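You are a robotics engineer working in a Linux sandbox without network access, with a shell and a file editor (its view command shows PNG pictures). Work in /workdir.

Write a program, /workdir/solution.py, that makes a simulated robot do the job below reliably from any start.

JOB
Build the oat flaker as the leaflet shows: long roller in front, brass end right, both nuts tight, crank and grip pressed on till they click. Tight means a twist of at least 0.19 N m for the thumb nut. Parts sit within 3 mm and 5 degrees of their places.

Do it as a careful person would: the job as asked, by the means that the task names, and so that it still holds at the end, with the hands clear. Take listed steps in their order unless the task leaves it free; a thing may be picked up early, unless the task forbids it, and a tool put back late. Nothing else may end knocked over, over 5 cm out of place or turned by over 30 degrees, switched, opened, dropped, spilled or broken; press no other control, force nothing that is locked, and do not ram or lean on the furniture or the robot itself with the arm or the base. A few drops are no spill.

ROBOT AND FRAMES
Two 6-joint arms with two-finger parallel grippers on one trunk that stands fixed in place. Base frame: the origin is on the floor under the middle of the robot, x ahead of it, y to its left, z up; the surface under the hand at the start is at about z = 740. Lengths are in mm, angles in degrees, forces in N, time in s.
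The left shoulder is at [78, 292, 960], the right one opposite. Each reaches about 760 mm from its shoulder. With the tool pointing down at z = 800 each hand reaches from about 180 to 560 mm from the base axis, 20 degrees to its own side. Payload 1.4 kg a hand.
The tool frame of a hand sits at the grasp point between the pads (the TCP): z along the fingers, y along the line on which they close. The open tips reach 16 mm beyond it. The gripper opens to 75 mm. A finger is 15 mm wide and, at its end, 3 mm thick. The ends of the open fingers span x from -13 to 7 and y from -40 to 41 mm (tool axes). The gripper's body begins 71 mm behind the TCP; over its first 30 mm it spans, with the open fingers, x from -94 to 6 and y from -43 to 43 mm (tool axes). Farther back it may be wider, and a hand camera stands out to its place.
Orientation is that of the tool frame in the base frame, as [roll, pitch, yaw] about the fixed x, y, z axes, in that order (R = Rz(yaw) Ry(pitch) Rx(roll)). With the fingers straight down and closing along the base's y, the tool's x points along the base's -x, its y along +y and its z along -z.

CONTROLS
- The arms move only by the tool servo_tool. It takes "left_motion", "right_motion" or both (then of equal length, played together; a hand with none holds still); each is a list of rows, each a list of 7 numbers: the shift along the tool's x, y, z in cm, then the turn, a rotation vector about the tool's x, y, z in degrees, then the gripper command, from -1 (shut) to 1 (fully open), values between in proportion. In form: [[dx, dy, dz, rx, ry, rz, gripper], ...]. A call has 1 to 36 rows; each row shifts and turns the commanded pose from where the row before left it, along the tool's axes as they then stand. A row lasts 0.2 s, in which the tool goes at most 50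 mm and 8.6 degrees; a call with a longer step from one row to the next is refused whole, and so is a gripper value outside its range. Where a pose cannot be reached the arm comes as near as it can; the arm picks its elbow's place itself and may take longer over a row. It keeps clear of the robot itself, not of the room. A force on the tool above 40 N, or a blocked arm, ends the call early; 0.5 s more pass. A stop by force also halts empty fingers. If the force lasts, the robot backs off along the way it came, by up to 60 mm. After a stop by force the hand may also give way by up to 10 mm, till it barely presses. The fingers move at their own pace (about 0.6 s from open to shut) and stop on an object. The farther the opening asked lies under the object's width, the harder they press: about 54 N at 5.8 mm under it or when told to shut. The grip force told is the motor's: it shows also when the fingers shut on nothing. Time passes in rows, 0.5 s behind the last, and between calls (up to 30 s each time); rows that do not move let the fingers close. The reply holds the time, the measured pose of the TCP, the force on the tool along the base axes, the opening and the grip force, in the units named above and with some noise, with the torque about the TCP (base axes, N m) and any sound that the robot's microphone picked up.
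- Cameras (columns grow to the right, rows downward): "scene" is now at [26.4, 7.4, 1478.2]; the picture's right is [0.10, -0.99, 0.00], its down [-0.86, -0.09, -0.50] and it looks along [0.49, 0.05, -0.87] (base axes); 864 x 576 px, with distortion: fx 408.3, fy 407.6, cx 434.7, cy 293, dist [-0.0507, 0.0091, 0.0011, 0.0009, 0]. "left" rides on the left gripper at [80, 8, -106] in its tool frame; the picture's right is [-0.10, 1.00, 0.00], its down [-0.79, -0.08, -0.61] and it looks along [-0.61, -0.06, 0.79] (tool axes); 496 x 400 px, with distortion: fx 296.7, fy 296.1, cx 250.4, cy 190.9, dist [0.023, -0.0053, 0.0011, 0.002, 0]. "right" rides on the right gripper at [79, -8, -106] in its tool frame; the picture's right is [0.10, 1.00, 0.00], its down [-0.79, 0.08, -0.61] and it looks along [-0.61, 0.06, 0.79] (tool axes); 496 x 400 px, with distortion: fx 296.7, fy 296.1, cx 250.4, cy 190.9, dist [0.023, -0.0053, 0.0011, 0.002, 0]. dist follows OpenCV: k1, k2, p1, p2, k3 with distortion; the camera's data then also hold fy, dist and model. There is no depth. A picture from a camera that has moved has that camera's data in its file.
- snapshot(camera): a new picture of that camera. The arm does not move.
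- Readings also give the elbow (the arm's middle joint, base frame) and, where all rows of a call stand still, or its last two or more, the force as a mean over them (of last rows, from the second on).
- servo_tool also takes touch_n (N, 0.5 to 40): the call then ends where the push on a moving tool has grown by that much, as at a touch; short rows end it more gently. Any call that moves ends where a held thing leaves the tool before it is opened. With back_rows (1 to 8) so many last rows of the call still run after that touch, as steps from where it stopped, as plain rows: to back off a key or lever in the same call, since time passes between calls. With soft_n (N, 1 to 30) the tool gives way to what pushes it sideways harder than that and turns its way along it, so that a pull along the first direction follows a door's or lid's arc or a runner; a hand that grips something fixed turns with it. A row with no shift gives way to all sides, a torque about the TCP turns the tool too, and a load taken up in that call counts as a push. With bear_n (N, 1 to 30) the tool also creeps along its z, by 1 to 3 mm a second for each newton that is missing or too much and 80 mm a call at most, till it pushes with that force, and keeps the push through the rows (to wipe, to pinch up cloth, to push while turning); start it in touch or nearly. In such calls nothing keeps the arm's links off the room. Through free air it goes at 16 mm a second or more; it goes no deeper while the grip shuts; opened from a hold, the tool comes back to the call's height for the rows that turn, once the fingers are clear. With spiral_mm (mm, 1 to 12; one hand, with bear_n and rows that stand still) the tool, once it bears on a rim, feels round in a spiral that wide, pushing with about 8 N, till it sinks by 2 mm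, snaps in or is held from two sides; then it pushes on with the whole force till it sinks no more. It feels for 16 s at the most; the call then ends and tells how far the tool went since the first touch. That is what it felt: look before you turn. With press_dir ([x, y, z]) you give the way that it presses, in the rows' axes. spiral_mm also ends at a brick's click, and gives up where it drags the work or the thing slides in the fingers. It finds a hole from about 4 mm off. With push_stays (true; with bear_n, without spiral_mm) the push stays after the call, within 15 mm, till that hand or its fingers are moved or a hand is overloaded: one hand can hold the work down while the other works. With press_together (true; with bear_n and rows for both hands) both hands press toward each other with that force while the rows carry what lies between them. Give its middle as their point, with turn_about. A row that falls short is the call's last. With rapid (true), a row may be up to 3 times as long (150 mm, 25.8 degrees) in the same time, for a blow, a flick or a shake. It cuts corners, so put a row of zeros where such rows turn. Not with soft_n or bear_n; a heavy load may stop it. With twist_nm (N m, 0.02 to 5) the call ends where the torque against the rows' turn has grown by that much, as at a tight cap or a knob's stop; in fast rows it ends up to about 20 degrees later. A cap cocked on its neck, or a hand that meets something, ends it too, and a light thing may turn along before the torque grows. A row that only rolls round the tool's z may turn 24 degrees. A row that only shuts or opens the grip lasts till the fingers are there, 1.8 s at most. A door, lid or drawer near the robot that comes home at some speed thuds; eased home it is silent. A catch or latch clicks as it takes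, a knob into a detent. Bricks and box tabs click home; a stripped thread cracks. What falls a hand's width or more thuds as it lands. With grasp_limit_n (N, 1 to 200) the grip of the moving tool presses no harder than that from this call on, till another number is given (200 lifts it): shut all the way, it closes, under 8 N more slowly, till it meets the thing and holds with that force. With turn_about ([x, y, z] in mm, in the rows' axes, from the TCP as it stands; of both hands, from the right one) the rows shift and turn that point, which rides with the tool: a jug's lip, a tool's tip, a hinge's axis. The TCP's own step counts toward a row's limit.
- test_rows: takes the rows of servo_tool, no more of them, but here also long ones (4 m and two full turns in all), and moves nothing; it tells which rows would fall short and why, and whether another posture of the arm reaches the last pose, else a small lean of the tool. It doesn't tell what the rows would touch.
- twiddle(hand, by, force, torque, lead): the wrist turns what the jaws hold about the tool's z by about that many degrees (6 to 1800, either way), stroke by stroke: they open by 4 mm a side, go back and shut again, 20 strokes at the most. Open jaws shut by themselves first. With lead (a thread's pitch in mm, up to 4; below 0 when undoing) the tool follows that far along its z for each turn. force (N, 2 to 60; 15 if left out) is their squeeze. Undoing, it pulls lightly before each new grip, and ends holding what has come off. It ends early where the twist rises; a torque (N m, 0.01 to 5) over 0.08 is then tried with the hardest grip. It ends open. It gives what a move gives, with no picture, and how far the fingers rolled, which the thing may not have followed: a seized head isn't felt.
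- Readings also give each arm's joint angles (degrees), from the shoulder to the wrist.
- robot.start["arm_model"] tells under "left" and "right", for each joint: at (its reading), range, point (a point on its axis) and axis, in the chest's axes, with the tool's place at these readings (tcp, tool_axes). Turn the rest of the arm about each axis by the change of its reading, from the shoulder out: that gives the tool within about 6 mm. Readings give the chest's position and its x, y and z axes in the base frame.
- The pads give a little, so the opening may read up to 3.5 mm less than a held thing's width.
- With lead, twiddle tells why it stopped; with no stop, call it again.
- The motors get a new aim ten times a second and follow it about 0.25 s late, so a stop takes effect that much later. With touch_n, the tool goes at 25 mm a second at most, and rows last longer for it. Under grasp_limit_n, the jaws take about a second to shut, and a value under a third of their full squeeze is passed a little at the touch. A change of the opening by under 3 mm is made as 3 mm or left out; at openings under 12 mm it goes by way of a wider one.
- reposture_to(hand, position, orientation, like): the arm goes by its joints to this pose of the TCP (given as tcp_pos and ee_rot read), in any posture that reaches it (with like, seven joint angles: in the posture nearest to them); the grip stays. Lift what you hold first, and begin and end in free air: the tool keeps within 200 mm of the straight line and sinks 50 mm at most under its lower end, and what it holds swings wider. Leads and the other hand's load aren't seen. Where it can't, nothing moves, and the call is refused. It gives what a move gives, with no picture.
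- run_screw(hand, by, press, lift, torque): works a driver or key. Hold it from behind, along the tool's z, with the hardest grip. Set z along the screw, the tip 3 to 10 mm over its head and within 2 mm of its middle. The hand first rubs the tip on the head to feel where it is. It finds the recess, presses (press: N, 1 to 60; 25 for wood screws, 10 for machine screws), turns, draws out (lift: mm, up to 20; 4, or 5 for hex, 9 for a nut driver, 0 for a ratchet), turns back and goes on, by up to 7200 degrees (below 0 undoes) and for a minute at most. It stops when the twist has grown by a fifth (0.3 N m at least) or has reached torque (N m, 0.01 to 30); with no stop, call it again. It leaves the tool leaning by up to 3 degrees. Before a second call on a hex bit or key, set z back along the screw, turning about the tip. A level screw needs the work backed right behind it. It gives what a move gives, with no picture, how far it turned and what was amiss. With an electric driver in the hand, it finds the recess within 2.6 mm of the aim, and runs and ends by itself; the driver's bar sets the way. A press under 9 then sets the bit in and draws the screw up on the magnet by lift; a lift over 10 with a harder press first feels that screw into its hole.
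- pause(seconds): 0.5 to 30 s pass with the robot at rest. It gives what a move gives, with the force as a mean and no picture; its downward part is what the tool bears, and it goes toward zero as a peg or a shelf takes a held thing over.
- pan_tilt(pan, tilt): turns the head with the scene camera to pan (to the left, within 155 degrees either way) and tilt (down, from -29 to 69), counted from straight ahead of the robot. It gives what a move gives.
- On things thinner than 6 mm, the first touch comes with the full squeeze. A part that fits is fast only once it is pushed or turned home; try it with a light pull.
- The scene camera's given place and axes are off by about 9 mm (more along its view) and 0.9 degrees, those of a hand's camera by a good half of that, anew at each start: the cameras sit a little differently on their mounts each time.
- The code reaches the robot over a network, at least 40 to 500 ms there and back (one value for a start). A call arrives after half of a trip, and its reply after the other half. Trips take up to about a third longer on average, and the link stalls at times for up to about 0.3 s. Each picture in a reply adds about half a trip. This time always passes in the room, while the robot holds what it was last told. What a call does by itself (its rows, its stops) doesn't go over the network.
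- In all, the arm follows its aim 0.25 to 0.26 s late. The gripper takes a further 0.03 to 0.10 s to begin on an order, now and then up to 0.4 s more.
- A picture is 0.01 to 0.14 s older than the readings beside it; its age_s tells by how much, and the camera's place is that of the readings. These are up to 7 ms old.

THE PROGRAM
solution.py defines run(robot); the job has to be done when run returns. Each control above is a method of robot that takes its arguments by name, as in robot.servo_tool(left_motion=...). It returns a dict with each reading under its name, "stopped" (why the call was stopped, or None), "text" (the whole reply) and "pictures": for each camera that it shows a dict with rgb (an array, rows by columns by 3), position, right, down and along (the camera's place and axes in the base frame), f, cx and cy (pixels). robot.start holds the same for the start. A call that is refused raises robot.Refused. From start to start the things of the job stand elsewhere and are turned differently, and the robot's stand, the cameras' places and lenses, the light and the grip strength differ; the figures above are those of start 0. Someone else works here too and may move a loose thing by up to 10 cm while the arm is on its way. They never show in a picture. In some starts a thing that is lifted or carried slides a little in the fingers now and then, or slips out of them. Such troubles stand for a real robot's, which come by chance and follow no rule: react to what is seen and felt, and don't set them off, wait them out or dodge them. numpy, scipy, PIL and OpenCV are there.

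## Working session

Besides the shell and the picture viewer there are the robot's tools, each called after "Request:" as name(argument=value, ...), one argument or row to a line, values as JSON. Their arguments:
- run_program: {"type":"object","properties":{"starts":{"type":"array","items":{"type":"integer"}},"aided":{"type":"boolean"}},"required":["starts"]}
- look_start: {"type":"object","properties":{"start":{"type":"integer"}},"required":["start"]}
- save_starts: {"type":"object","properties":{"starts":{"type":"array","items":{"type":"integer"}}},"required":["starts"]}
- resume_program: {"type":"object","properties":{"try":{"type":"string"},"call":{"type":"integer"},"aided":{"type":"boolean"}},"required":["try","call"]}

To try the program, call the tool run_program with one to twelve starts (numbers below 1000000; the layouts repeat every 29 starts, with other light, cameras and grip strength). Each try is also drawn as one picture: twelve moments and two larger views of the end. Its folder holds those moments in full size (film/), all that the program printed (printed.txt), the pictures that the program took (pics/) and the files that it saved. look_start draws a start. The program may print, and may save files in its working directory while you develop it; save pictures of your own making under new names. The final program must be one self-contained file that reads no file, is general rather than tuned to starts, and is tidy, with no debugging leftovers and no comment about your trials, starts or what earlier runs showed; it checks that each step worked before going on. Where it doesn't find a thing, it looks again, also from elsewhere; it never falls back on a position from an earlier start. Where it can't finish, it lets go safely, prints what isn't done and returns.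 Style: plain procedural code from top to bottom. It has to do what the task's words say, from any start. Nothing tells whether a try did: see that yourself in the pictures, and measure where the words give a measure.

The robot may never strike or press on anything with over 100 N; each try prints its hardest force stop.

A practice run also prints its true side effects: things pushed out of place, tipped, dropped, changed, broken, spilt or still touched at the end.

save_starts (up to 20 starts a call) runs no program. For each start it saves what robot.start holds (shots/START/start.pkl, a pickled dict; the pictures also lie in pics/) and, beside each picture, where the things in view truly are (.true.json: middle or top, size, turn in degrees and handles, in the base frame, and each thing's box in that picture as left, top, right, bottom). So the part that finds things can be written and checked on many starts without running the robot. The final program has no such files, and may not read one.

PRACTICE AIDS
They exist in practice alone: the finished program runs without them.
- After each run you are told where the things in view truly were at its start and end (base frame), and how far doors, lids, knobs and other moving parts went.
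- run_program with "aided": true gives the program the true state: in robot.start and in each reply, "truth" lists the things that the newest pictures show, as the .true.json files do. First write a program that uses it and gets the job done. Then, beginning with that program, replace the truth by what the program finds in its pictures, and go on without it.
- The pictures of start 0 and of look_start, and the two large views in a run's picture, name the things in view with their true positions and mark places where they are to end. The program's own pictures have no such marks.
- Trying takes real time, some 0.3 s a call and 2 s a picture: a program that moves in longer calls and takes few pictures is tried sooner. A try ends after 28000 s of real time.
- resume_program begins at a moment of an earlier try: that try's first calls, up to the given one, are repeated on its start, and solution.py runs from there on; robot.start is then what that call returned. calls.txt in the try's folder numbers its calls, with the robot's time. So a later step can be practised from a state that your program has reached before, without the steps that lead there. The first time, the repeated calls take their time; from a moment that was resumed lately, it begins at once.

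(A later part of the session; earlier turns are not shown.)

```bash
cd /workdir && cat src/k_base.py src/l_job.py
```

```text
# ------------------------------------------------------------------ sliding the base to where both hands reach over it

ROD_OPENING = 24.0
ROD_LIFT = 7.0
ROD_HOLDS = ((65, 48), (85, 38), (85, 62), (105, 25), (105, 50), (105, 68))
WORK_ROOM = hull_of([box((-100, 110), (-130, 75), (0, 20))], 8.0)


def base_path(site, bend):
    """The poses that the base passes: it comes nearer first and, with a bend, goes sideways late. A small turn is made on the way,
    a large one at the site."""
    start = where("base")
    yaw, swing = heading(start[:3, 0]), wrap(heading(site[:3, 0]) - heading(start[:3, 0]))
    early = swing if abs(swing) < 35 else 0
    steps = np.linspace(0, 1, 1 + int(max(gap(start, site)[0] / 25 + 0.55, abs(early) / 10 + 0.5)))
    path = [shift(*start[:2, 3] + share ** np.array([1 / bend, bend]) * (site - start)[:2, 3], TABLE) @ turn(2, yaw + share * early) for share in steps]
    return path + [site @ turn(2, angle) for angle in np.linspace(early - swing, 0, 1 + int(abs(swing - early) / 12))[1:]]


def choose_site():
    """The place for the base and the bend of its way there with the least to clear away."""
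    def cost(site, bend):
        return abs(site[1, 3] - 50) / 70 + bend / 2 + sum(50 if name in FIXTURES else 1 + PARTS[things[name]["kind"]]["radius"] / 50
                                                          for name in in_the_way(PARTS["base"], base_path(site, bend), 18))

    return min(((shift(405, y, TABLE) @ turn(2, -90), bend) for y in range(-20, 101, 10) for bend in (1, 1.5)), key=lambda way: cost(*way))


def on_rod(grip, base):
    return shift(*apply(base, (45 * grip["side"], 0, grip["height"]))) @ grip["axes"]


def rod_grips(hand, path):
    """Ways for a hand to hold a rod, each with its shapes at the poses of the path that it can follow."""
    world, grips = surroundings(hand, ("base",), PARKED[OTHER[hand]]), []
    worlds = [bounded(world["items"] + [(PARTS["base"], T, 0.0)]) for T in path]
    for side, swing, (height, tilt) in itertools.product(BOTH, range(10, 100, 20), ROD_HOLDS):
        grip = dict(hand=hand, side=side, height=height, opening=ROD_OPENING, shapes=[],
                    axes=turn(2, -swing * SIDE[hand]) @ turn(1, -tilt) @ DOWN @ shift(1.5, 0, -5))
        grip["way"] = -STANDOFF * grip["axes"][:3, 2]
        for T, there in zip(path, worlds):
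            tool = on_rod(grip, T)
            shapes = robot_shapes(hand, tool, ROD_OPENING)
            back = shift(*grip["way"]) @ tool
            if min(slack(hand, tool), slack(hand, back)) < 3 or room(shapes + robot_shapes(hand, back, ROD_OPENING), there, 7) < 7:
                break
            grip["shapes"].append(shapes)
        grips.append(grip)
    return grips


def plan_slide(path):
    """Grips on the rods, and how many poses of the path they can take the base through. One hand alone only draws it a little nearer."""
    lefts, rights = (rod_grips(hand, path) for hand in HANDS)
    pairs = [(left, right) for left in lefts for right in rights if left["side"] != right["side"]]
    best, most = None, 1

    def merit(grips, count):
        return count - sum(grip["height"] for grip in grips) / 250

    for pair in sorted(pairs, key=lambda pair: -merit(pair, min(len(grip["shapes"]) for grip in pair))):
        steps = list(zip(pair[0]["shapes"], pair[1]["shapes"]))
        if best and merit(pair, len(steps)) <= merit(best, most):
            break
        count = next((k for k, (left, right) in enumerate(steps) if room(left, bounded(right), 20) < 20), len(steps))
        if count > 1 and (not best or merit(pair, count) > merit(best, most)):
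            best, most = pair, count
    if best:
        return best, most
    singles = [grip for grip in lefts + rights if len(grip["shapes"]) > 3 and gap(path[0], path[3])[0] > 40]
    if not singles:
        raise Mishap("the rods of the base cannot be reached")
    way = (path[3] - path[0])[:3, 3]
    return [min(singles, key=lambda grip: grip["height"] + (grip["axes"][:3, 2] - grip["side"] * path[0][:3, 0]) @ way)], 4


def haul(robot, grips, path):
    """Draws the base along the path by its rods. The hands take some of its weight, and pull the harder the more it lags."""
    pulls = {grip["hand"]: 2.0 for grip in grips}
    for A, B in zip(path, path[1:]):
        ways = {grip["hand"]: (on_rod(grip, B) - on_rod(grip, A))[:3, 3] for grip in grips}
        ways = {hand: way / max(np.linalg.norm(way), 3) for hand, way in ways.items()}
        for shares in ((0.25, 0.5, 0.75, 1), *[(1, 1, 1)] * 4):
            tools = {grip["hand"]: [on_rod(grip, blend(A, B, share)) for share in shares] for grip in grips}
            play_joints(robot, {hand: [bearing_on(hand, T, T[:3, 3], ROD_LIFT * Z + pulls[hand] * ways[hand]) for T in tools[hand]] for hand in tools})
            lags = {hand: (tools[hand][-1] - where(hand))[:3, 3] @ ways[hand] for hand in tools}
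            log("HAUL", *["%s pull %.1f lag %.1f off %s F %s" % (h, pulls[h], lags[h], (tools[h][-1] - where(h))[:3, 3], arms[h]["force"]) for h in tools])
            pulls = {hand: np.clip(pulls[hand] + 0.25 * lags[hand], 0, 22) for hand in pulls}
            if max(lags.values()) < (3 if B is path[-1] else 10):
                break
        if max(lags.values()) > 25:
            return


def slide_base(robot, grips, path):
    """Takes hold of the rods and slides the base along the path; it is too heavy to carry."""
    hands = [grip["hand"] for grip in grips]
    for hand, grip in zip(hands, grips):
        travel(robot, hand, outside(grip, on_rod(grip, where("base"))), ROD_OPENING)
        arms[hand]["hold"] = grip
        check_place(robot, hand, "base")
        settle(robot, hand, shift(*grip["way"]) @ on_rod(grip, where("base")), tries=1)
        settle(robot, hand, on_rod(grip, where("base")), 3.0, 3.0)
        set_opening(robot, hand, 0)
        if not 3 < arms[hand]["width"] < 8:
            raise Mishap("the fingers missed a rod")
    try:
        haul(robot, grips, path)
        relax(robot, *hands)
    finally:
        rods = {grip["side"]: apply(where(grip["hand"]), (-1.5, 0, 5)) for grip in grips}
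        across = rods[1] - rods[-1] if len(rods) > 1 else 90 * where("base")[:3, 0]
        middle = np.mean([rod - side * across / 2 for side, rod in rods.items()], axis=0)
        lay("base", shift(*middle[:2], TABLE) @ turn(2, heading(across)), 3.0, 3.0)
        for hand, grip in zip(hands, grips):
            arms[hand]["exit"] = outside(grip, where(hand))
    for hand in hands[::-1]:
        set_opening(robot, hand, ROD_OPENING)
        glide(robot, hand, arms[hand]["exit"], 10)
        track_loose(look(robot, hand), "base")
        park(robot, hand)


def place_base(robot):
    """Clears a way and brings the base before the robot, front forward."""
    site, bend = choose_site()
    for _ in range(20):
        if gap(where("base"), site)[0] < 12 and gap(where("base"), site)[1] < 6:
            belief["reserved"] = [(WORK_ROOM, where("base"))]
            things["base"]["placed"] = True
            return
        path = base_path(site, bend)
        belief["reserved"] = [(PARTS["base"], T) for T in path] + [(WORK_ROOM, site)]
        blockers = set(in_the_way(PARTS["base"], path, 18))
        if not move_aside(robot, sorted(blockers - set(FIXTURES))):
            refresh(robot)
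            if blockers.issuperset(in_the_way(PARTS["base"], path, 18)):
                grips, count = plan_slide(path)
                slide_base(robot, grips, path[:count])
    raise Mishap("the base did not get to its place")


# ------------------------------------------------------------------ the steps of the leaflet

NUT_OPENING = 36.0
NUT_TORQUE = 0.33
NUT_CLUTCH = 15.0
GRIP_SEAT = shift(10.2, 0, -62.7)
CRANK_ROOM = hull_of([box((88, 290), (-70, 35), (0, 60))], 8.0)
FINGERTIPS = np.array([(x, y, 16.0) for x in (-5, 6.3) for y in (-3, 3)])


def mount(robot, kind, host, seat, gates):
    """Fetches a part and sets it down into its seat on the host."""
    fit = fetch_for(robot, kind, host, seat, gates)
    insert(robot, fit)
    let_go(robot, fit)
    check_seated(robot, fit["hand"], fit["name"], seat, Z)


def mount_bearing(robot, side, back):
    cheek = min((name for name in things if things[name]["kind"] == "cheek"), key=lambda name: -side * things[name]["local"][0, 3])
    mount(robot, "bearing", cheek, shift(0, 18.6 * back * np.sign(things[cheek]["local"][1, 1]), 75.4), [30])


def nut_stroke(name, seat):
    """The hand that can turn a nut farthest in one go, and the tool's poses on the base for that stroke."""
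    strokes = []
    for hand, tilt in itertools.product(HANDS, (0, 8, 15)):
        world = surroundings(hand, (name,), PARKED[OTHER[hand]])
        grasps = sorted((seat @ shift(z=11) @ turn(2, angle) @ DOWN @ turn(1, -tilt) @ shift(0.5, 0, -11) for angle in range(0, 360, 6)),
                        key=lambda grasp: joints_for(hand, where("base") @ grasp)[5])

        def is_good(grasp):
            T = where("base") @ grasp
            return min(slack(hand, T), slack(hand, shift(z=22) @ T) + 2) > 4 and room(robot_shapes(hand, T, NUT_OPENING), world, 2) >= 2

        runs = [list(run) for good, run in itertools.groupby(grasps, is_good) if good]
        strokes += [(len(run) - tilt / 4, hand, run) for run in runs if len(run) > 4]
    if not strokes:
        raise Mishap("there is no room to turn the %s" % name)
    return max(strokes, key=lambda stroke: stroke[0])[1:]


def twist_felt(hand):
    return arms[hand]["torque"] @ Z


def tighten(robot, hand, end):
    """Twists a firmly held nut ever harder, going no farther than the tool pose `end`. Returns whether it bore the twist that is wanted."""
    felt = []
    for torque in range(650, 1400, 60):
        T = where(hand)
        play_joints(robot, {hand: [bearing_on(hand, T, T[:3, 3], 0 * Z, -torque * Z)] * 5})
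        felt = felt[-2:] + [twist_felt(hand)]
        log("TIGHTEN", torque, "%.2f" % twist_felt(hand), tw(inv(T) @ where(hand)), arms[hand]["force"], arms[hand]["width"])
        if len(felt) == 3 and not NUT_TORQUE / 2 < np.mean(felt) < NUT_TORQUE or gap(where(hand), end)[1] < 10:
            break
    relax(robot, hand)
    return sum(felt) / 3 >= NUT_TORQUE


def run_down(robot, name, seat):
    """Screws a nut down, stroke by stroke, in a light grip that slips when the nut is home, and then tightens it.
    Returns the hand."""
    hand, grasps = nut_stroke(name, seat)
    hold, home = dict(hand=hand, opening=NUT_OPENING, way=22 * Z), False
    log("STROKE", hand, len(grasps) * 6)
    reach_for(robot, name, hold, inv(things[name]["local"]) @ grasps[0])
    for _ in range(10 + 900 // len(grasps)):
        poses = [where("base") @ grasp for grasp in grasps]
        set_opening(robot, hand, 0, 200 if home else NUT_CLUTCH)
        if not 20 < arms[hand]["width"] < 27:
            raise Mishap("the fingers missed the %s" % name)
        if not home:
            play_joints(robot, {hand: [bearing_on(hand, T, T[:3, 3], -1.5 * Z) for T in poses]})
        elif tighten(robot, hand, poses[-1]):
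            draw_back(robot, hold)
            return hand
        felt = twist_felt(hand)
        log("TURNED", "%.2f" % felt, tw(inv(poses[-1]) @ where(hand)), arms[hand]["force"], arms[hand]["width"])
        set_opening(robot, hand, NUT_OPENING)
        reached = np.argmin([gap(T, where(hand))[1] for T in poses])
        play_joints(robot, {hand: [joint_aim(hand, T) for T in poses[reached::-1]]})
        view = look(robot, hand)
        track_loose(view, "base")
        track(view, name, name, spread((0.1, 0.1, 0.7), 0.1), EYE)
        home = not home and (felt > 0.15 or things[name]["local"][2, 3] < seat[2, 3] - 0.3)
        log("NUT", tw(inv(seat) @ things[name]["local"]))
        settle(robot, hand, where("base") @ grasps[0], 1.5, 1.5)
    raise Mishap("the %s would not go tight" % name)


def screw_nut(robot, side):
    """Sets a nut on its rod and turns it down till it is tight."""
    seat = shift(45 * side, 0, 137.9)
    if not things[spare("nut")[0]]["parent"]:
        fit = fetch_for(robot, "nut", "base", seat, [10.1], home=6.5)
        insert(robot, fit)
        let_go(robot, fit)
    name = spare("nut")[0]
    for view in views_of(robot, nearest_hand(middle_of(name)), name):
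        if find_among(view, name, "base", [shift(z=height) @ seat for height in (5, 2, 8)], spread((0.7, 0.7, 1.5), 1.5)):
            return check_seated(robot, run_down(robot, name, seat), name, seat, Z)
    lose(name)
    raise Mishap("the %s is not on its rod" % name)


def find_swing(robot):
    """Looks how far the crank has swung about its shaft. Returns the picture."""
    hub = shift(*things["crank"]["local"][:3, 3] * X)
    for far, aside in ((240, 35), (280, 10), (240, 60)):
        view = look_at(robot, "right", apply(where("base"), (105, -5, 75)), far, aside)
        track_loose(view, "base")
        if find_among(view, "crank", "long", [hub @ turn(0, angle) for angle in (0, 15, 30, 45, 60, 75, 90, 105, -15, -30)],
                      spread((2, 0.4, 0.4), (6, 1.5, 1.5))):
            log("SWING", tw(inv(where("base")) @ where("crank")), "on long", tw(things["crank"]["local"]))
            return view
    if not things["crank"]["placed"]:
        lose("crank")
    raise Mishap("the crank is not to be seen on its shaft")


def press_pose(hand, name, point, way):
    """The pose in which shut fingertips lie on a point of a part, to push it along a way with the least strain on the wrist."""
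    poses = np.array([frame(point, np.cross(Y + Z, way), way) @ turn(1, dip) @ turn(0, swing) @ turn(2, roll)
                      for dip in range(-40, 41, 8) for swing in range(-40, 41, 8) for roll in range(0, 360, 20)])
    for T in poses:
        ahead = FINGERTIPS @ (way @ T[:3, :3])
        T[:3, 3] -= T[:3, :3] @ FINGERTIPS[ahead > ahead.max() - 0.5].mean(0)
    strain = [np.linalg.norm(lead_for(hand, T, point, way)[3:]) for T in poses]
    cost = pose_cost(hand, poses, 0, (-30 * way, 8 * way)) + 4 * np.array(strain) + 4 * (1 - poses[:, :3, 2] @ way)
    worlds = [surroundings(hand, skip, PARKED[OTHER[hand]]) for skip in ((), (name, things[name]["parent"]))]
    for k, in ranked(cost, 500):
        if all(room(robot_shapes(hand, shift(*way * ahead) @ poses[k], 0), worlds[int(ahead > 0)], 4) >= 4 for ahead in (-30, -12, 1)):
            return poses[k]
    raise Mishap("there is no room to press on the %s" % name)


def touch(robot, hand, name, point, way):
    """Lays shut fingertips on a point of a part. Returns the tool's pose and that point, as they are then known."""
    grasp, point = inv(where(name)) @ press_pose(hand, name, point, way), apply(inv(where(name)), point)
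    travel(robot, hand, shift(*-30 * way) @ where(name) @ grasp, 0)
    arms[hand]["hold"] = dict(opening=0)
    for before in (14, 7):
        track_loose(look(robot, hand), "base")
        settle(robot, hand, shift(*-before * way) @ where(name) @ grasp)
    glide(robot, hand, shift(*way) @ where(name) @ grasp, 2)
    return where(name) @ grasp, apply(where(name), point)


def press_home(robot, name, end):
    """Holds the work down with the left hand and presses on the end of a part with the right, ever harder, till it clicks."""
    down, along = where("base")[:3, :3] @ (0.34, 0, -0.94), -where("base")[:3, 0]
    rest, spot = touch(robot, "left", "deck", apply(where("base"), (-25, -38, 137.9)), down)
    T, point = touch(robot, "right", name, apply(where(name), end * X), along)
    play_joints(robot, {"left": [bearing_on("left", rest, spot, force * down) for force in range(3, 25, 3)]})
    log("BRACED", arms["left"]["force"], tw(inv(rest) @ where("left")), "tool", inv(where("base"))[:3, :3] @ T[:3, 2] * 10)
    for force in range(4, 42, 3):
        if belief["clicked"] or -arms["right"]["force"] @ along > 34 or (where("right") - T)[:3, 3] @ along > 14:
            break
        play_joints(robot, {"right": [bearing_on("right", T, point, (force - less) * along) for less in (2, 1, 0, 0)]})
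        log("PRESS", force, inv(where("base"))[:3, :3] @ (where("right") - T)[:3, 3], tw(inv(T) @ where("right"))[3:],
            inv(where("base"))[:3, :3] @ arms["right"]["force"], "left", arms["left"]["force"], belief["clicked"])
    for hand in HANDS[::-1]:
        relax(robot, hand)
        glide(robot, hand, arms[hand]["exit"], 6)
    loosen("long", spread((1, 0.1, 0.1), 0.1))
    track_loose(look(robot, "right"), "base", 2)
    park(robot, "left")


def click_on(robot, name, end):
    """Sees to it that a part that is on its pin has clicked home."""
    for _ in range(3):
        view = find_swing(robot)
        if name == "grip" and not find_among(view, name, "crank", [shift(out) @ GRIP_SEAT for out in (2, 0, 5, 10)], spread((2, 0.4, 0.4), 1.5)):
            lose(name)
            raise Mishap("the grip is not to be seen on its pin")
        if belief["clicked"]:
            return
        press_home(robot, name, end)
    raise Mishap("the %s did not click" % name)


def slip_on(robot, name, host, seat, gate, **wishes):
    """Fetches a part and slips it onto its pin as far as it goes lightly."""
    fit = fetch_for(robot, name, host, seat, [gate], X, 3.0, **wishes)
    belief["clicked"] = False
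    insert(robot, fit)
    let_go(robot, fit)


def mount_crank(robot):
    if not things["crank"]["parent"]:
        clear(robot, CRANK_ROOM, where("base"), "crank")
        regauge("long", nearest_alike(PARTS["long"], where("long"), where("base")))
        loosen("long", spread((1.2, 0.1, 0.1), 0.1))
        slip_on(robot, "crank", "long", shift(86), 12, likes=np.array([turn(0, angle) for angle in range(0, 91, 15)]))
    click_on(robot, "crank", 15.4)
    things["crank"]["placed"] = True


def mount_grip(robot):
    if not things["grip"]["parent"]:
        slip_on(robot, "grip", "crank", GRIP_SEAT, 17.6)
    click_on(robot, "grip", 47)
    check_seated(robot, "right", "grip", GRIP_SEAT, X)


def start_box(robot, seat, short):
    """Sets the box between the cheeks as far as a hand that holds its front wall can go under the deck."""
    seat = shift(y=-short) @ seat
    fit = fetch_for(robot, "box", "base", shift(z=3) @ seat, [106 - short, 7], -Y)
    insert(robot, fit)
    fit["local"] = shift(y=1.0, z=-1) @ seat
    glide(robot, fit["hand"], tool_over(fit, 0), 1.5)
    let_go(robot, fit)
    put("box", "base", seat, spread((0.7, 2, 0.3), (0.3, 0.3, 1)))
    track_loose(look(robot, fit["hand"]), "base")


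def slide_box(robot):
    """Starts the box from the front and pushes it to the stop bar with a fingertip on its knob."""
    seat = shift(0, 0.9, 18.7)
    if not things["box"]["parent"]:
        start_box(robot, seat, 59.5)
    hand, way, short = nearest_hand(middle_of("base")), where("base")[:3, 1], seat[1, 3] - things["box"]["local"][1, 3]

    def tool(left):
        tip = frame(apply(where("base") @ seat, (0, -70.5 - left, 26)), np.cross(Z, way), way)
        return tip @ turn(1, 50 + 0.3 * left) @ turn(2, 90 * SIDE[hand]) @ shift(-0.6, 0, -16)

    park(robot, OTHER[hand])
    travel(robot, hand, tool(short + 18), 0)
    arms[hand]["hold"] = dict(opening=0)
    track_loose(look(robot, hand), "base")
    settle(robot, hand, tool(short + 8))
    rows = [joint_aim(hand, tool(left)) for left in np.arange(short + 5, -2, -3)]
    push = lead_for(hand, tool(0), tool(0)[:3, 3], 2.5 * way)
    play_joints(robot, {hand: rows + [rows[-1] + share * push for share in (0.3, 0.6, 1, 1, 0.5, 0)]})
    put("box", "base", shift(y=min(0, (where(hand) - tool(0))[:3, 3] @ way)) @ seat, spread(1, 0.5))
    glide(robot, hand, tool(25), 6)
    glide(robot, hand, shift(z=50) @ tool(70), 12)
    arms[hand]["exit"] = None
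    check_seated(robot, hand, "box", seat, -Y)


STEPS = ([("base", place_base)]
         + [("cheek", mount, "cheek", "base", shift(45 * side, 0, 13.2), [136, 5.5]) for side in BOTH]
         + [("bearing", mount_bearing, side, back) for back in (1, -1) for side in BOTH]
         + [("short roller", mount, "short", "base", shift(0, 18.6, 100.2), [36, 22]),
            ("long roller", mount, "long", "base", shift(0, -18.6, 100.2), [36, 22])]
         + [("keeper", mount, "keeper", "base", shift(45 * side, 0, 105.2), [31, 13.3]) for side in BOTH]
         + [("deck", mount, "deck", "base", shift(0, 0, 130.2), [20.6])]
         + [("nut", screw_nut, side) for side in BOTH]
         + [("crank", mount_crank), ("grip", mount_grip),
            ("hopper", mount, "hopper", "deck", shift(z=1.2), [6.5]),
            ("lid", mount, "lid", "hopper", shift(z=80.5), [7.5]), ("box", slide_box)])


def attempt(robot, label, step, *details):
    """Does a step, starting it anew after a mishap. Returns whether it got done."""
    for _ in range(10):
        try:
            recover(robot)
            step(robot, *details)
            return True
        except (Mishap, robot.Refused) as trouble:
            print("%s: %s" % (label, trouble))
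    return False


def withdraw(robot):
    for hand in HANDS:
        park(robot, hand, 75)


def do_step(robot, step, *details):
    refresh(robot)
    step(robot, *details)


def run(robot):
    begin(robot)
    left = list(STEPS)
    if attempt(robot, "finding the parts", survey):
        while left and attempt(robot, left[0][0], do_step, *left[0][1:]):
            left.pop(0)
    attempt(robot, "drawing back", withdraw)
    print("not done: " + ", ".join(step[0] for step in left) if left else "done")
```

```bash
cd /workdir && cat src/f_find.py src/i_look.py
```

```text
# ------------------------------------------------------------------ finding things

def colour_table():
    """How well each quantised colour suits each material."""
    grid = np.stack(np.meshgrid(*[np.arange(64)] * 3, indexing="ij"), -1).reshape(-1, 3) * TONE_STEP + TONE_LOW
    grid, table = (grid * (1, 1, 0.25)).astype(np.float32), []
    for tolerance, *line in PALETTE.values():
        line, away = np.array(line, np.float32) * (1, 1, 0.25), np.inf
        for a, b in zip(line, line[1:]):
            share = np.clip((grid - a) @ (b - a) / ((b - a) @ (b - a)), 0, 1)
            away = np.minimum(away, np.linalg.norm(grid - a - share[:, None] * (b - a), axis=1))
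        table.append(1 / (1 + (away / tolerance / 1.3) ** 6))
    return np.array(table, np.float32).reshape(-1, 64, 64, 64)


TONE_LOW, TONE_STEP = np.array([-0.6, -1.3, -3.0]), np.array([0.028, 0.027, 0.056])
SUITS = colour_table()
ON_TABLE = spread((0.5, 0.5, 0.05), (0.03, 0.03, 0.3))
TABLE_CELLS = np.array([(x, y, TABLE) for x in range(270, 680, 12) for y in range(-480, 600, 12)], float)


def camera_of(view):
    return where(view["rides"]) @ view["mount"]


def known_shapes(skip):
    return [(PARTS[thing["kind"]], where(name)) for name, thing in things.items() if name != skip and thing["found"]]


def covers_for(view, skip=None):
    """All that may hide a thing in a picture, in the camera's frame."""
    back = inv(camera_of(view))
    known = [(shape, back @ T) for shape, T in known_shapes(skip)]
    return [(shape, T) for shape, T in view["shades"] + known if apply(T, shape["mid"])[2] > -shape["radius"]]


def covered(view, covers):
    """The mask of the pixels that show one of the covers, with the picture's border."""
    mask = np.ones(view["rgb"].shape[:2], np.uint8)
    mask[1:-1, 1:-1] = 0
    for shape, T in covers:
        for s in shape["solids"]:
            Q = apply(T, s["points"])
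            if Q[:, 2].min() > 5:
                cv2.fillConvexPoly(mask, cv2.convexHull(np.round(pixels(view, Q)).astype(np.int32)), 1)
    return mask[None] > 0


def colour_maps(view):
    """How well each pixel suits each material, judged against the bare table."""
    if "colours" not in view:
        tone = np.log(cv2.GaussianBlur(view["rgb"].astype(np.float32), (0, 0), 0.6) + 10)
        Q = apply(inv(camera_of(view)), TABLE_CELLS)
        uv = in_sight(view, Q, True, [])[1]
        uv = np.round(uv[~look_up(covered(view, covers_for(view)), 0, uv)]).astype(int)
        if len(uv) > 25 or view["rides"] not in belief["white"]:
            bare = tone[uv[:, 1], uv[:, 0]] if len(uv) else tone.reshape(-1, 3)
            belief["white"][view["rides"]] = np.median(bare[bare[:, 2] >= np.percentile(bare[:, 2], 30)], axis=0)
        tone -= belief["white"][view["rides"]]
        tone = np.stack([tone[..., 0] - tone[..., 1], tone[..., 2] - tone[..., 1], tone[..., 1]], -1)
        a, b, c = np.moveaxis(np.clip((tone - TONE_LOW) / TONE_STEP + 0.5, 0, 63).astype(int), -1, 0)
        view["colours"] = SUITS[:, a, b, c]
        ink = cv2.morphologyEx(view["tone"][..., 1], cv2.MORPH_BLACKHAT, np.ones((15, 15))) > 0.15
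        view["colours"][list(PALETTE).index("paper")] *= np.minimum(8 * cv2.blur(ink * 1.0, (21, 21)), 1)
    return view["colours"]


def sight(shape, eye):
    """A few edge and face points of a shape that show from about this place."""
    eye = eye - shape["mid"]
    far = np.linalg.norm(eye)
    key = (*np.round(eye / far * 5), np.round(np.log2(far)))
    if key not in shape["sights"]:
        T, edge = shift(*-eye - shape["mid"]), shape["edge"]
        Q = apply(T, edge[:, :3])
        shows = ((edge[:, 6:9] * Q).sum(1) * (edge[:, 9:12] * Q).sum(1) < 0) | (edge[:, 12] == 0)
        shows[shows] = ~hidden(shape, T, Q[shows])
        edges = thinned(shows * edge[:, 13] * np.linalg.norm(np.cross(edge[:, 3:6], Q), axis=1), 60)
        Q = apply(T, shape["skin"][::3])
        faces = 3 * thinned(np.maximum(-(shape["normals"][::3] * Q).sum(1), 0) * ~hidden(shape, T, Q), 24)
        shape["sights"][key] = edge[edges, :3], edge[edges, 3:6], shape["skin"][faces], shape["paint"][faces]
    return shape["sights"][key]


def sweep(view, shape, rest, middle, reach, mask):
    """Scores a shape lying in this way all over a part of the table. Returns the best poses with their scores."""
    back, eye = inv(camera_of(view)), camera_of(view)[:3, 3]
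    far = max(np.linalg.norm(eye - middle), 150)
    pitch = max(min(shape["radius"] / 14, 9.0), 1.5 * far / view["f"])
    edges, colours = edge_map(view, int(np.clip(round(pitch * view["f"] / far / 2.2), 1, 5))), colour_maps(view)
    steps = np.arange(-reach, reach, pitch)
    cells = np.stack(np.meshgrid(steps + middle[0], steps + middle[1], [middle[2]]), -1).reshape(-1, 3)
    cells = cells[(cells[:, 0] > 200) & (cells[:, 0] < 860) & (np.linalg.norm(cells - middle, axis=1) < reach)]
    Q = apply(back, cells + apply(rest, shape["centre"]))
    index, uv = in_sight(view, Q, True, [])
    size = int(0.7 * shape["radius"] * view["f"] / far) + 1
    paints, counts = np.unique(shape["paint"], return_counts=True)
    likely = cv2.blur(np.tensordot(counts / counts.sum(), colours[paints], 1) * ~mask[0], (size, size))
    busy = cv2.blur((edge_map(view, 1).max(0) > 0.4) * ~mask[0] * 1.0, (2 * size, 2 * size))
    cells = cells[index[(look_up(likely[None], 0, uv) > 0.12) & (look_up(busy[None], 0, uv) > min(0.12, 2.0 / size))]]
    upright_axis = [k for k in range(3) if abs(rest[2, k]) > 0.99]
    full = 1 if shape["spin"] in upright_axis else 180 if len(shape["twins"]) > 1 and 2 in upright_axis else 360
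    yaws = np.arange(*shape.get("yaws", (0, full)), np.clip(np.degrees(1.3 * pitch / shape["radius"]), 3, 15))
    tiles, member = np.unique(np.round(cells / (far / 4)), axis=0, return_inverse=True)
    rows = []
    for tile in range(len(tiles)):
        spots = cells[member.ravel() == tile]
        centre, Q = spots.mean(0), apply(back, spots).astype(np.float32)[:, None]
        for yaw in yaws:
            T = turn(2, yaw) @ rest
            P, along, skin, paint = sight(shape, apply(inv(T), eye - centre))
            uv = pixels(view, Q + (apply(T, skin) @ back[:3, :3].T).astype(np.float32))
            blind = look_up(mask, 0, uv)
            colour = np.where(blind, 0.4, look_up(colours, paint, uv)).mean(1)
            good = np.flatnonzero((colour > 0.45) & (blind.mean(1) < 0.75))
            if len(good):
                ends = pixels(view, apply(back @ shift(*centre) @ T, np.stack([P, P + along])))
                uv = pixels(view, Q[good] + (apply(T, P) @ back[:3, :3].T).astype(np.float32))
                edge = look_up(edges, direction((ends[1] - ends[0])[:, ::-1] * (-1, 1)), uv)
                score = np.where(look_up(mask, 0, uv), 0.15, edge).mean(1) * colour[good]
                rows += [(score[k], *spots[good[k]], yaw) for k in np.argsort(-score)[:6]]
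    rows, best = np.array(rows).reshape(-1, 5), []
    while len(rows) and len(best) < 6:
        top = rows[rows[:, 0].argmax()]
        best.append((top[0], shift(*top[1:4]) @ turn(2, top[4]) @ rest))
        rows = rows[(np.linalg.norm(rows[:, 1:4] - top[1:4], axis=1) > 2.5 * pitch) | (np.abs(wrap(rows[:, 4] - top[4])) > 25)]
    return best


def judged(view, name, covers, start=None):
    """Fits a thing near where it is believed to be, and rates the fit by edges and colours."""
    shape = PARTS[things[name]["kind"]]
    T, slope = relative(name, view["rides"])
    T, doubt = inv(view["mount"]) @ T, slope @ belief["cov"] @ slope.T
    if start is None:
        fit = match_shape(view, shape, T, doubt, covers)
    else:
        fit = fit_edges(view, shape, inv(camera_of(view)) @ start, T, doubt, covers, (4, 2.5, 1.5, 1))
    fit.update(slope=slope, merit=0.0, trust=0.0)
    if fit["quality"] > 0:
        index, uv, area = seen_skin(view, shape, fit["pose"], covers)
        suits = look_up(colour_maps(view), shape["paint"][index], uv)
        fit["colour"] = (suits @ area + 8) / (area.sum() + 10)
        fit["merit"] = fit["quality"] * min(1.0, 0.15 + fit["colour"] / 0.8) - 0.003 * fit["strain"]
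        fit["trust"] = fit["quality"] * min(1.0, 0.6 + 0.6 * fit["colour"]) - 0.003 * fit["strain"]
    return fit


def nearest_alike(shape, T, to):
    """Of the poses in which a shape looks as at T, the nearest to another."""
    poses = T @ shape["alike"]
    T = poses[np.einsum("nij,ij->n", poses[:, :3, :3], to[:3, :3]).argmax()]
    if shape["spin"] is None:
        return T
    return T @ turn(shape["spin"], np.degrees(untwist(inv(T) @ to)[3 + shape["spin"]]))


def lay(name, T, mm=4.0, degrees=6.0):
    """Believes a thing to lie on the table at about this pose."""
    put(name, None, T, spread((mm, mm, 0.3), (0.4, 0.4, degrees)), upright(T, PARTS[things[name]["kind"]]["centre"]))


def whole_length(view, shape, T):
    """How many pixels of edge a shape would show in a picture without bounds or covers."""
    boundless = dict(view, rgb=np.empty((3000, 3000, 0)), cx=1500, cy=1500)
    return seen_edges(boundless, shape, T, [])[3].sum() + 1e-9


def search(view, name, middle=(450, 50), reach=620, least=0.47, level=0.0):
    """Looks for a thing round a place, on the table or on a level of the work. Where it is not seen, the belief stays as it was."""
    thing, shape = things[name], PARTS[things[name]["kind"]]
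    before, cov = dict(thing), belief["cov"].copy()
    covers = covers_for(view, name)
    mask = covered(view, view["shades"] if level else covers)
    rests = shape["rests"][:None if thing["fell"] else shape["usual"]]
    poses = [found for rest in rests for found in sweep(view, shape, rest, np.array([*middle[:2], TABLE + level]), reach, mask)]
    fits = []
    for _, T in sorted(poses, key=lambda found: -found[0])[:1 if name == "leaflet" else 10]:
        lay(name, T)
        fit = judged(view, name, covers, T)
        if fit["merit"] > 0:
            pose = camera_of(view) @ fit["pose"]
            clash = (any(clearance(shape, pose, other, U, 0) < -5 for other, U in known_shapes(name))
                     or any(gap(pose, U)[0] < 12 for kind, U in belief["phantoms"] if kind == thing["kind"]))
            fit["rank"] = -1 if clash else fit["merit"] - 0.25 * max(0.9 - fit["length"] / whole_length(view, shape, fit["pose"]), 0)
            fits.append((fit, T))
    fit, T = max(fits, key=lambda pair: pair[0]["rank"], default=(dict(rank=-1), None))
    thing.update(before)
    belief["cov"] = cov
    if fit["rank"] < least:
        return None
    if thing["found"] and thing["parent"] is None:
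        same = judged(view, name, covers, nearest_alike(shape, camera_of(view) @ fit["pose"], where(name)))
        if same["quality"] > fit["quality"] - 0.04 and same["strain"] < 22:
            take_fit(same, same["slope"])
            return fit
    lay(name, T)
    take_fit(fit, fit["slope"])
    thing.update(found=True, examined=False)
    return fit


def shown(view, name):
    """How many pixels of a thing's edges ought to show in a picture."""
    return seen_edges(view, PARTS[things[name]["kind"]], inv(camera_of(view)) @ where(name), covers_for(view, name))[3].sum()


def track(view, name, mover, sd, axes, least=0.42):
    """Fits a thing after `mover`, which it is or rides on, may have shifted by about `sd` or, rarely, much more."""
    cov, covers, fits = belief["cov"], covers_for(view, name), []
    for scale in (1, 6):
        belief["cov"] = cov.copy()
        loosen(mover, sd * scale, axes)
        fits.append((judged(view, name, covers), belief["cov"]))
    near, far = fits[0][0], fits[1][0]
    fit, belief["cov"] = fits[int(far["trust"] > max(near["trust"] + 0.04 + 20 / (far["length"] + 1), least + 0.05))]
    if fit["trust"] > least:
        take_fit(fit, fit["slope"])
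    return fit["trust"] > least


def members_of(root):
    return [name for name, thing in things.items() if thing["found"] and root_of(name) == root]


def track_loose(view, root, scale=1):
    """Fits a thing that stands on the table and may have been nudged, with all that is built on it."""
    members = members_of(root)
    plainest = max(members, key=lambda name: shown(view, name))
    seen = track(view, plainest, root, scale * ON_TABLE, upright(where(root), PARTS[things[root]["kind"]]["centre"]))
    merits = confirm(view, set(members) - {plainest})
    return seen or max(merits.values(), default=0) > 0.5


def confirm(view, names, least=0.45):
    """Fits the named things that show well enough, the plainest first. Returns the merit of each."""
    sizes = {name: shown(view, name) for name in names if things[name]["found"]}
    merits = {}
    for name in sorted(sizes, key=sizes.get, reverse=True):
        if sizes[name] > 70:
            fit = judged(view, name, covers_for(view, name))
            merits[name] = fit["merit"]
            if fit["merit"] > least:
                take_fit(fit, fit["slope"])
    return merits


def tie_in(view):
    """Finds a camera's pose from all things in its picture at once, while that pose is still in much doubt."""
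    back = inv(camera_of(view))
    sizes = {name: shown(view, name) for name, thing in things.items() if thing["found"] and name != "leaflet"}
    plainest = max(sizes, key=sizes.get)
    shape, rows = PARTS[things[plainest]["kind"]], []
    for name in sizes:
        own, T = PARTS[things[name]["kind"]], inv(where(plainest)) @ where(name)
        edge = own["edge"][seen_edges(view, own, back @ where(name), covers_for(view, name))[0]]
        rows.append(np.c_[apply(T, edge[:, :3]), edge[:, 3:6] @ T[:3, :3].T, np.zeros((len(edge), 7)), edge[:, 13]])
    whole, T = dict(edge=np.vstack(rows), mid=np.zeros(3), radius=0), back @ where(plainest)
    slope = relative(plainest, view["rides"])[1]
    doubt = slope @ belief["cov"] @ slope.T
    starts = [T] + guesses(view, whole, T, doubt, view["shades"], 8) + guesses(view, shape, T, doubt, view["shades"], 8)
    fits = [fit_edges(view, whole, start, T, doubt, view["shades"], (8, 5, 3, 2)) for start in starts]
    best = max(fits, key=lambda fit: fit["quality"] - 0.002 * fit.get("strain", 0))
    if best["quality"] > 0.6:
        learn(slope, untwist(inv(T) @ best["pose"]), np.diag(spread(1.5, 0.5) ** 2))
        confirm(view, sizes, 0.52)
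    return best["quality"] > 0.6


# ------------------------------------------------------------------ looking

STOCK = dict(base=1, deck=1, box=1, lid=1, leaflet=1, hopper=1, long=1, short=1, rack=1, cheek=2, crank=1, keeper=2, grip=1, nut=2,
             bearing=4)
FIXTURES = ("leaflet", "rack")
LOOKOUTS = [(x, y, TABLE) for x in (330, 560) for y in (-380, -130, 120, 340, 540)]


def begin(robot):
    arms.clear()
    things.clear()
    belief.update(cov=np.zeros((0, 0)), white={}, phantoms=[], reserved=[], clicked=False)
    for hand in HANDS:
        reading, picture = reading_in(robot.start, hand), robot.start["pictures"][hand]
        arms[hand] = dict(error=ARM_USUAL.copy(), block=new_block(ARM_SPREAD), reading=reading, aim=reading, opening=75.0, holds=None,
                          span=0.0, exit=None, trail=np.zeros(6), given=inv(reading) @ camera_place(picture),
                          mount=find_mount(new_view(picture), hand, robot.start[hand + "_grip_width"]))
    note_reply(robot.start)
    add_thing("scene", None)
    for kind, count in STOCK.items():
        for k in range(count):
            add_thing(kind if count == 1 else "%s %d" % (kind, k + 1), kind)


def look(robot, camera):
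    reply = robot.snapshot(camera=camera)
    note_sound(reply)
    view = dict(new_view(reply["pictures"][camera]), rides=camera, mount=EYE, shades=[])
    if camera in HANDS:
        arm = arms[camera]
        note_reading(camera, camera_place(view) @ inv(arm["given"]))
        if arm["mount"] is None and arm["width"] > 70:
            arm["mount"] = find_mount(view, camera, arm["width"])
        view["mount"] = MOUNT[camera] if arm["mount"] is None else arm["mount"]
        view["shades"] = [(shape, inv(view["mount"]) @ T) for shape, T in own_shades(camera, max(arm["width"], arm["span"]))]
    for hand in set(HANDS) - {camera}:
        T = where(hand)
        links = robot_shapes(hand, T, arms[hand]["width"]) + [(UPPER_LINK, chain(hand, joints_for(hand, T))[1], 0)]
        view["shades"] += [(shape, inv(camera_of(view)) @ U) for shape, U, _ in links]
    return view


def nearest_hand(point):
    return "left" if point[1] > 0 else "right"


def look_at(robot, hand, point, far, aside=0):
    """Takes a picture of a place with a hand's camera, from this far and, if it can, this much from the side."""
    world = surroundings(hand)
    for more, swing, tilt in itertools.product((0, 50, 110, 180), (aside, aside / 2, 0, -25), (0, 18, -15, 35, 50)):
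        T = turn(2, heading(point - shoulder(hand)[:3, 3]) + swing) @ turn(1, -tilt) @ DOWN
        T[:3, 3] = point - apply(T @ MOUNT[hand], (0, 0, far + more))
        if slack(hand, T) > 4 and room(robot_shapes(hand, T, 75), world, 35) >= 35:
            travel(robot, hand, T, 75)
            return look(robot, hand)
    raise Mishap("no place to look from")


def middle_of(name):
    return apply(where(name), PARTS[things[name]["kind"]]["mid"])


def loose_things():
    return [name for name, thing in things.items() if thing["found"] and thing["parent"] is None]


def near(point, reach):
    """The known things round a place that are not in a hand."""
    return [name for name, thing in things.items() if thing["found"] and thing["parent"] not in HANDS and name != "leaflet"
            and np.linalg.norm(middle_of(name) - point) < reach + PARTS[thing["kind"]]["radius"] / 2]


def missing():
    return [name for name, thing in things.items() if thing["kind"] and not thing["found"]]


def hunt(robot):
    """Looks from close by, all over the table and on top of the work, for the parts that the head camera does not show."""
    for aside in (0, 40, -40):
        spots = [(*middle_of(name)[:2], TABLE) for name in missing() if things[name]["fell"]]
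        for spot in np.array(spots + [(*middle_of("base")[:2], TABLE)] * bool(spots) + LOOKOUTS):
            if not set(missing()) - set(FIXTURES):
                return
            hand = nearest_hand(spot - (0, aside, 0))
            park(robot, OTHER[hand])
            try:
                view = look_at(robot, hand, spot, 300, aside)
            except Mishap:
                continue
            confirm(view, near(spot, 160))
            for name in missing():
                if name != "leaflet" and not search(view, name, spot, 200, 0.52) and things[name]["fell"]:
                    search(view, name, middle_of("base"), 95, 0.55, 137.9 if things["deck"]["placed"] else 18.7)


def note_bench():
    """Notes the bounds within which there must be table, given that it is about square to the robot and all things lie on it."""
    feet = np.array([P[:2] for shape, T in known_shapes(None) for P in apply(T, shape["points"]) if P[2] < TABLE + 15])
    normals = np.array([turn(2, side + slant)[:2, 0] for side in range(0, 360, 90) for slant in (-6, 0, 6)])
    belief["bench"] = np.c_[normals, -(feet @ normals.T).max(0)]


def survey(robot):
    """Finds all things with the head camera, and ties both hands' cameras to it by way of the base."""
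    note_reply(robot.pan_tilt(pan=5, tilt=60))
    for hand in HANDS:
        park(robot, hand, 75)
    put("scene", None, camera_place(robot.snapshot(camera="scene")["pictures"]["scene"]), spread((9, 9, 12), 1.0))
    view = look(robot, "scene")
    for name in missing():
        search(view, name, least=dict(base=0.35, leaflet=0.2).get(name, 0.47))
    if not things["base"]["found"]:
        hunt(robot)
    for hand in HANDS:
        fits = 0
        for aside, far in ((0, 340), (30, 320), (-25, 380), (15, 420)):
            fits += fits < 2 and tie_in(look_at(robot, hand, apply(where("base"), (0, 0, 30)), far, aside * SIDE[hand]))
        park(robot, hand)
    hunt(robot)
    note_bench()


def refresh(robot):
    """Checks with the head camera that the loose things are still where they were, and finds those that are not."""
    for hand in HANDS:
        park(robot, hand)
    view, gone = look(robot, "scene"), []
    for root in set(loose_things()) - set(FIXTURES):
        name = max(members_of(root), key=lambda name: shown(view, name))
        if shown(view, name) > 0.6 * whole_length(view, PARTS[things[name]["kind"]], inv(camera_of(view)) @ where(name)):
            if judged(view, name, covers_for(view, name))["merit"] < 0.4:
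                gone.append(root)
    for root in sorted(gone):
        if len(members_of(root)) > 1:
            track_loose(view, root, 8)
        else:
            search(view, root, middle_of(root), 135)
    for name in missing():
        if name not in FIXTURES and not search(view, name, middle_of(name), 135):
            search(view, name)
    hunt(robot)
```

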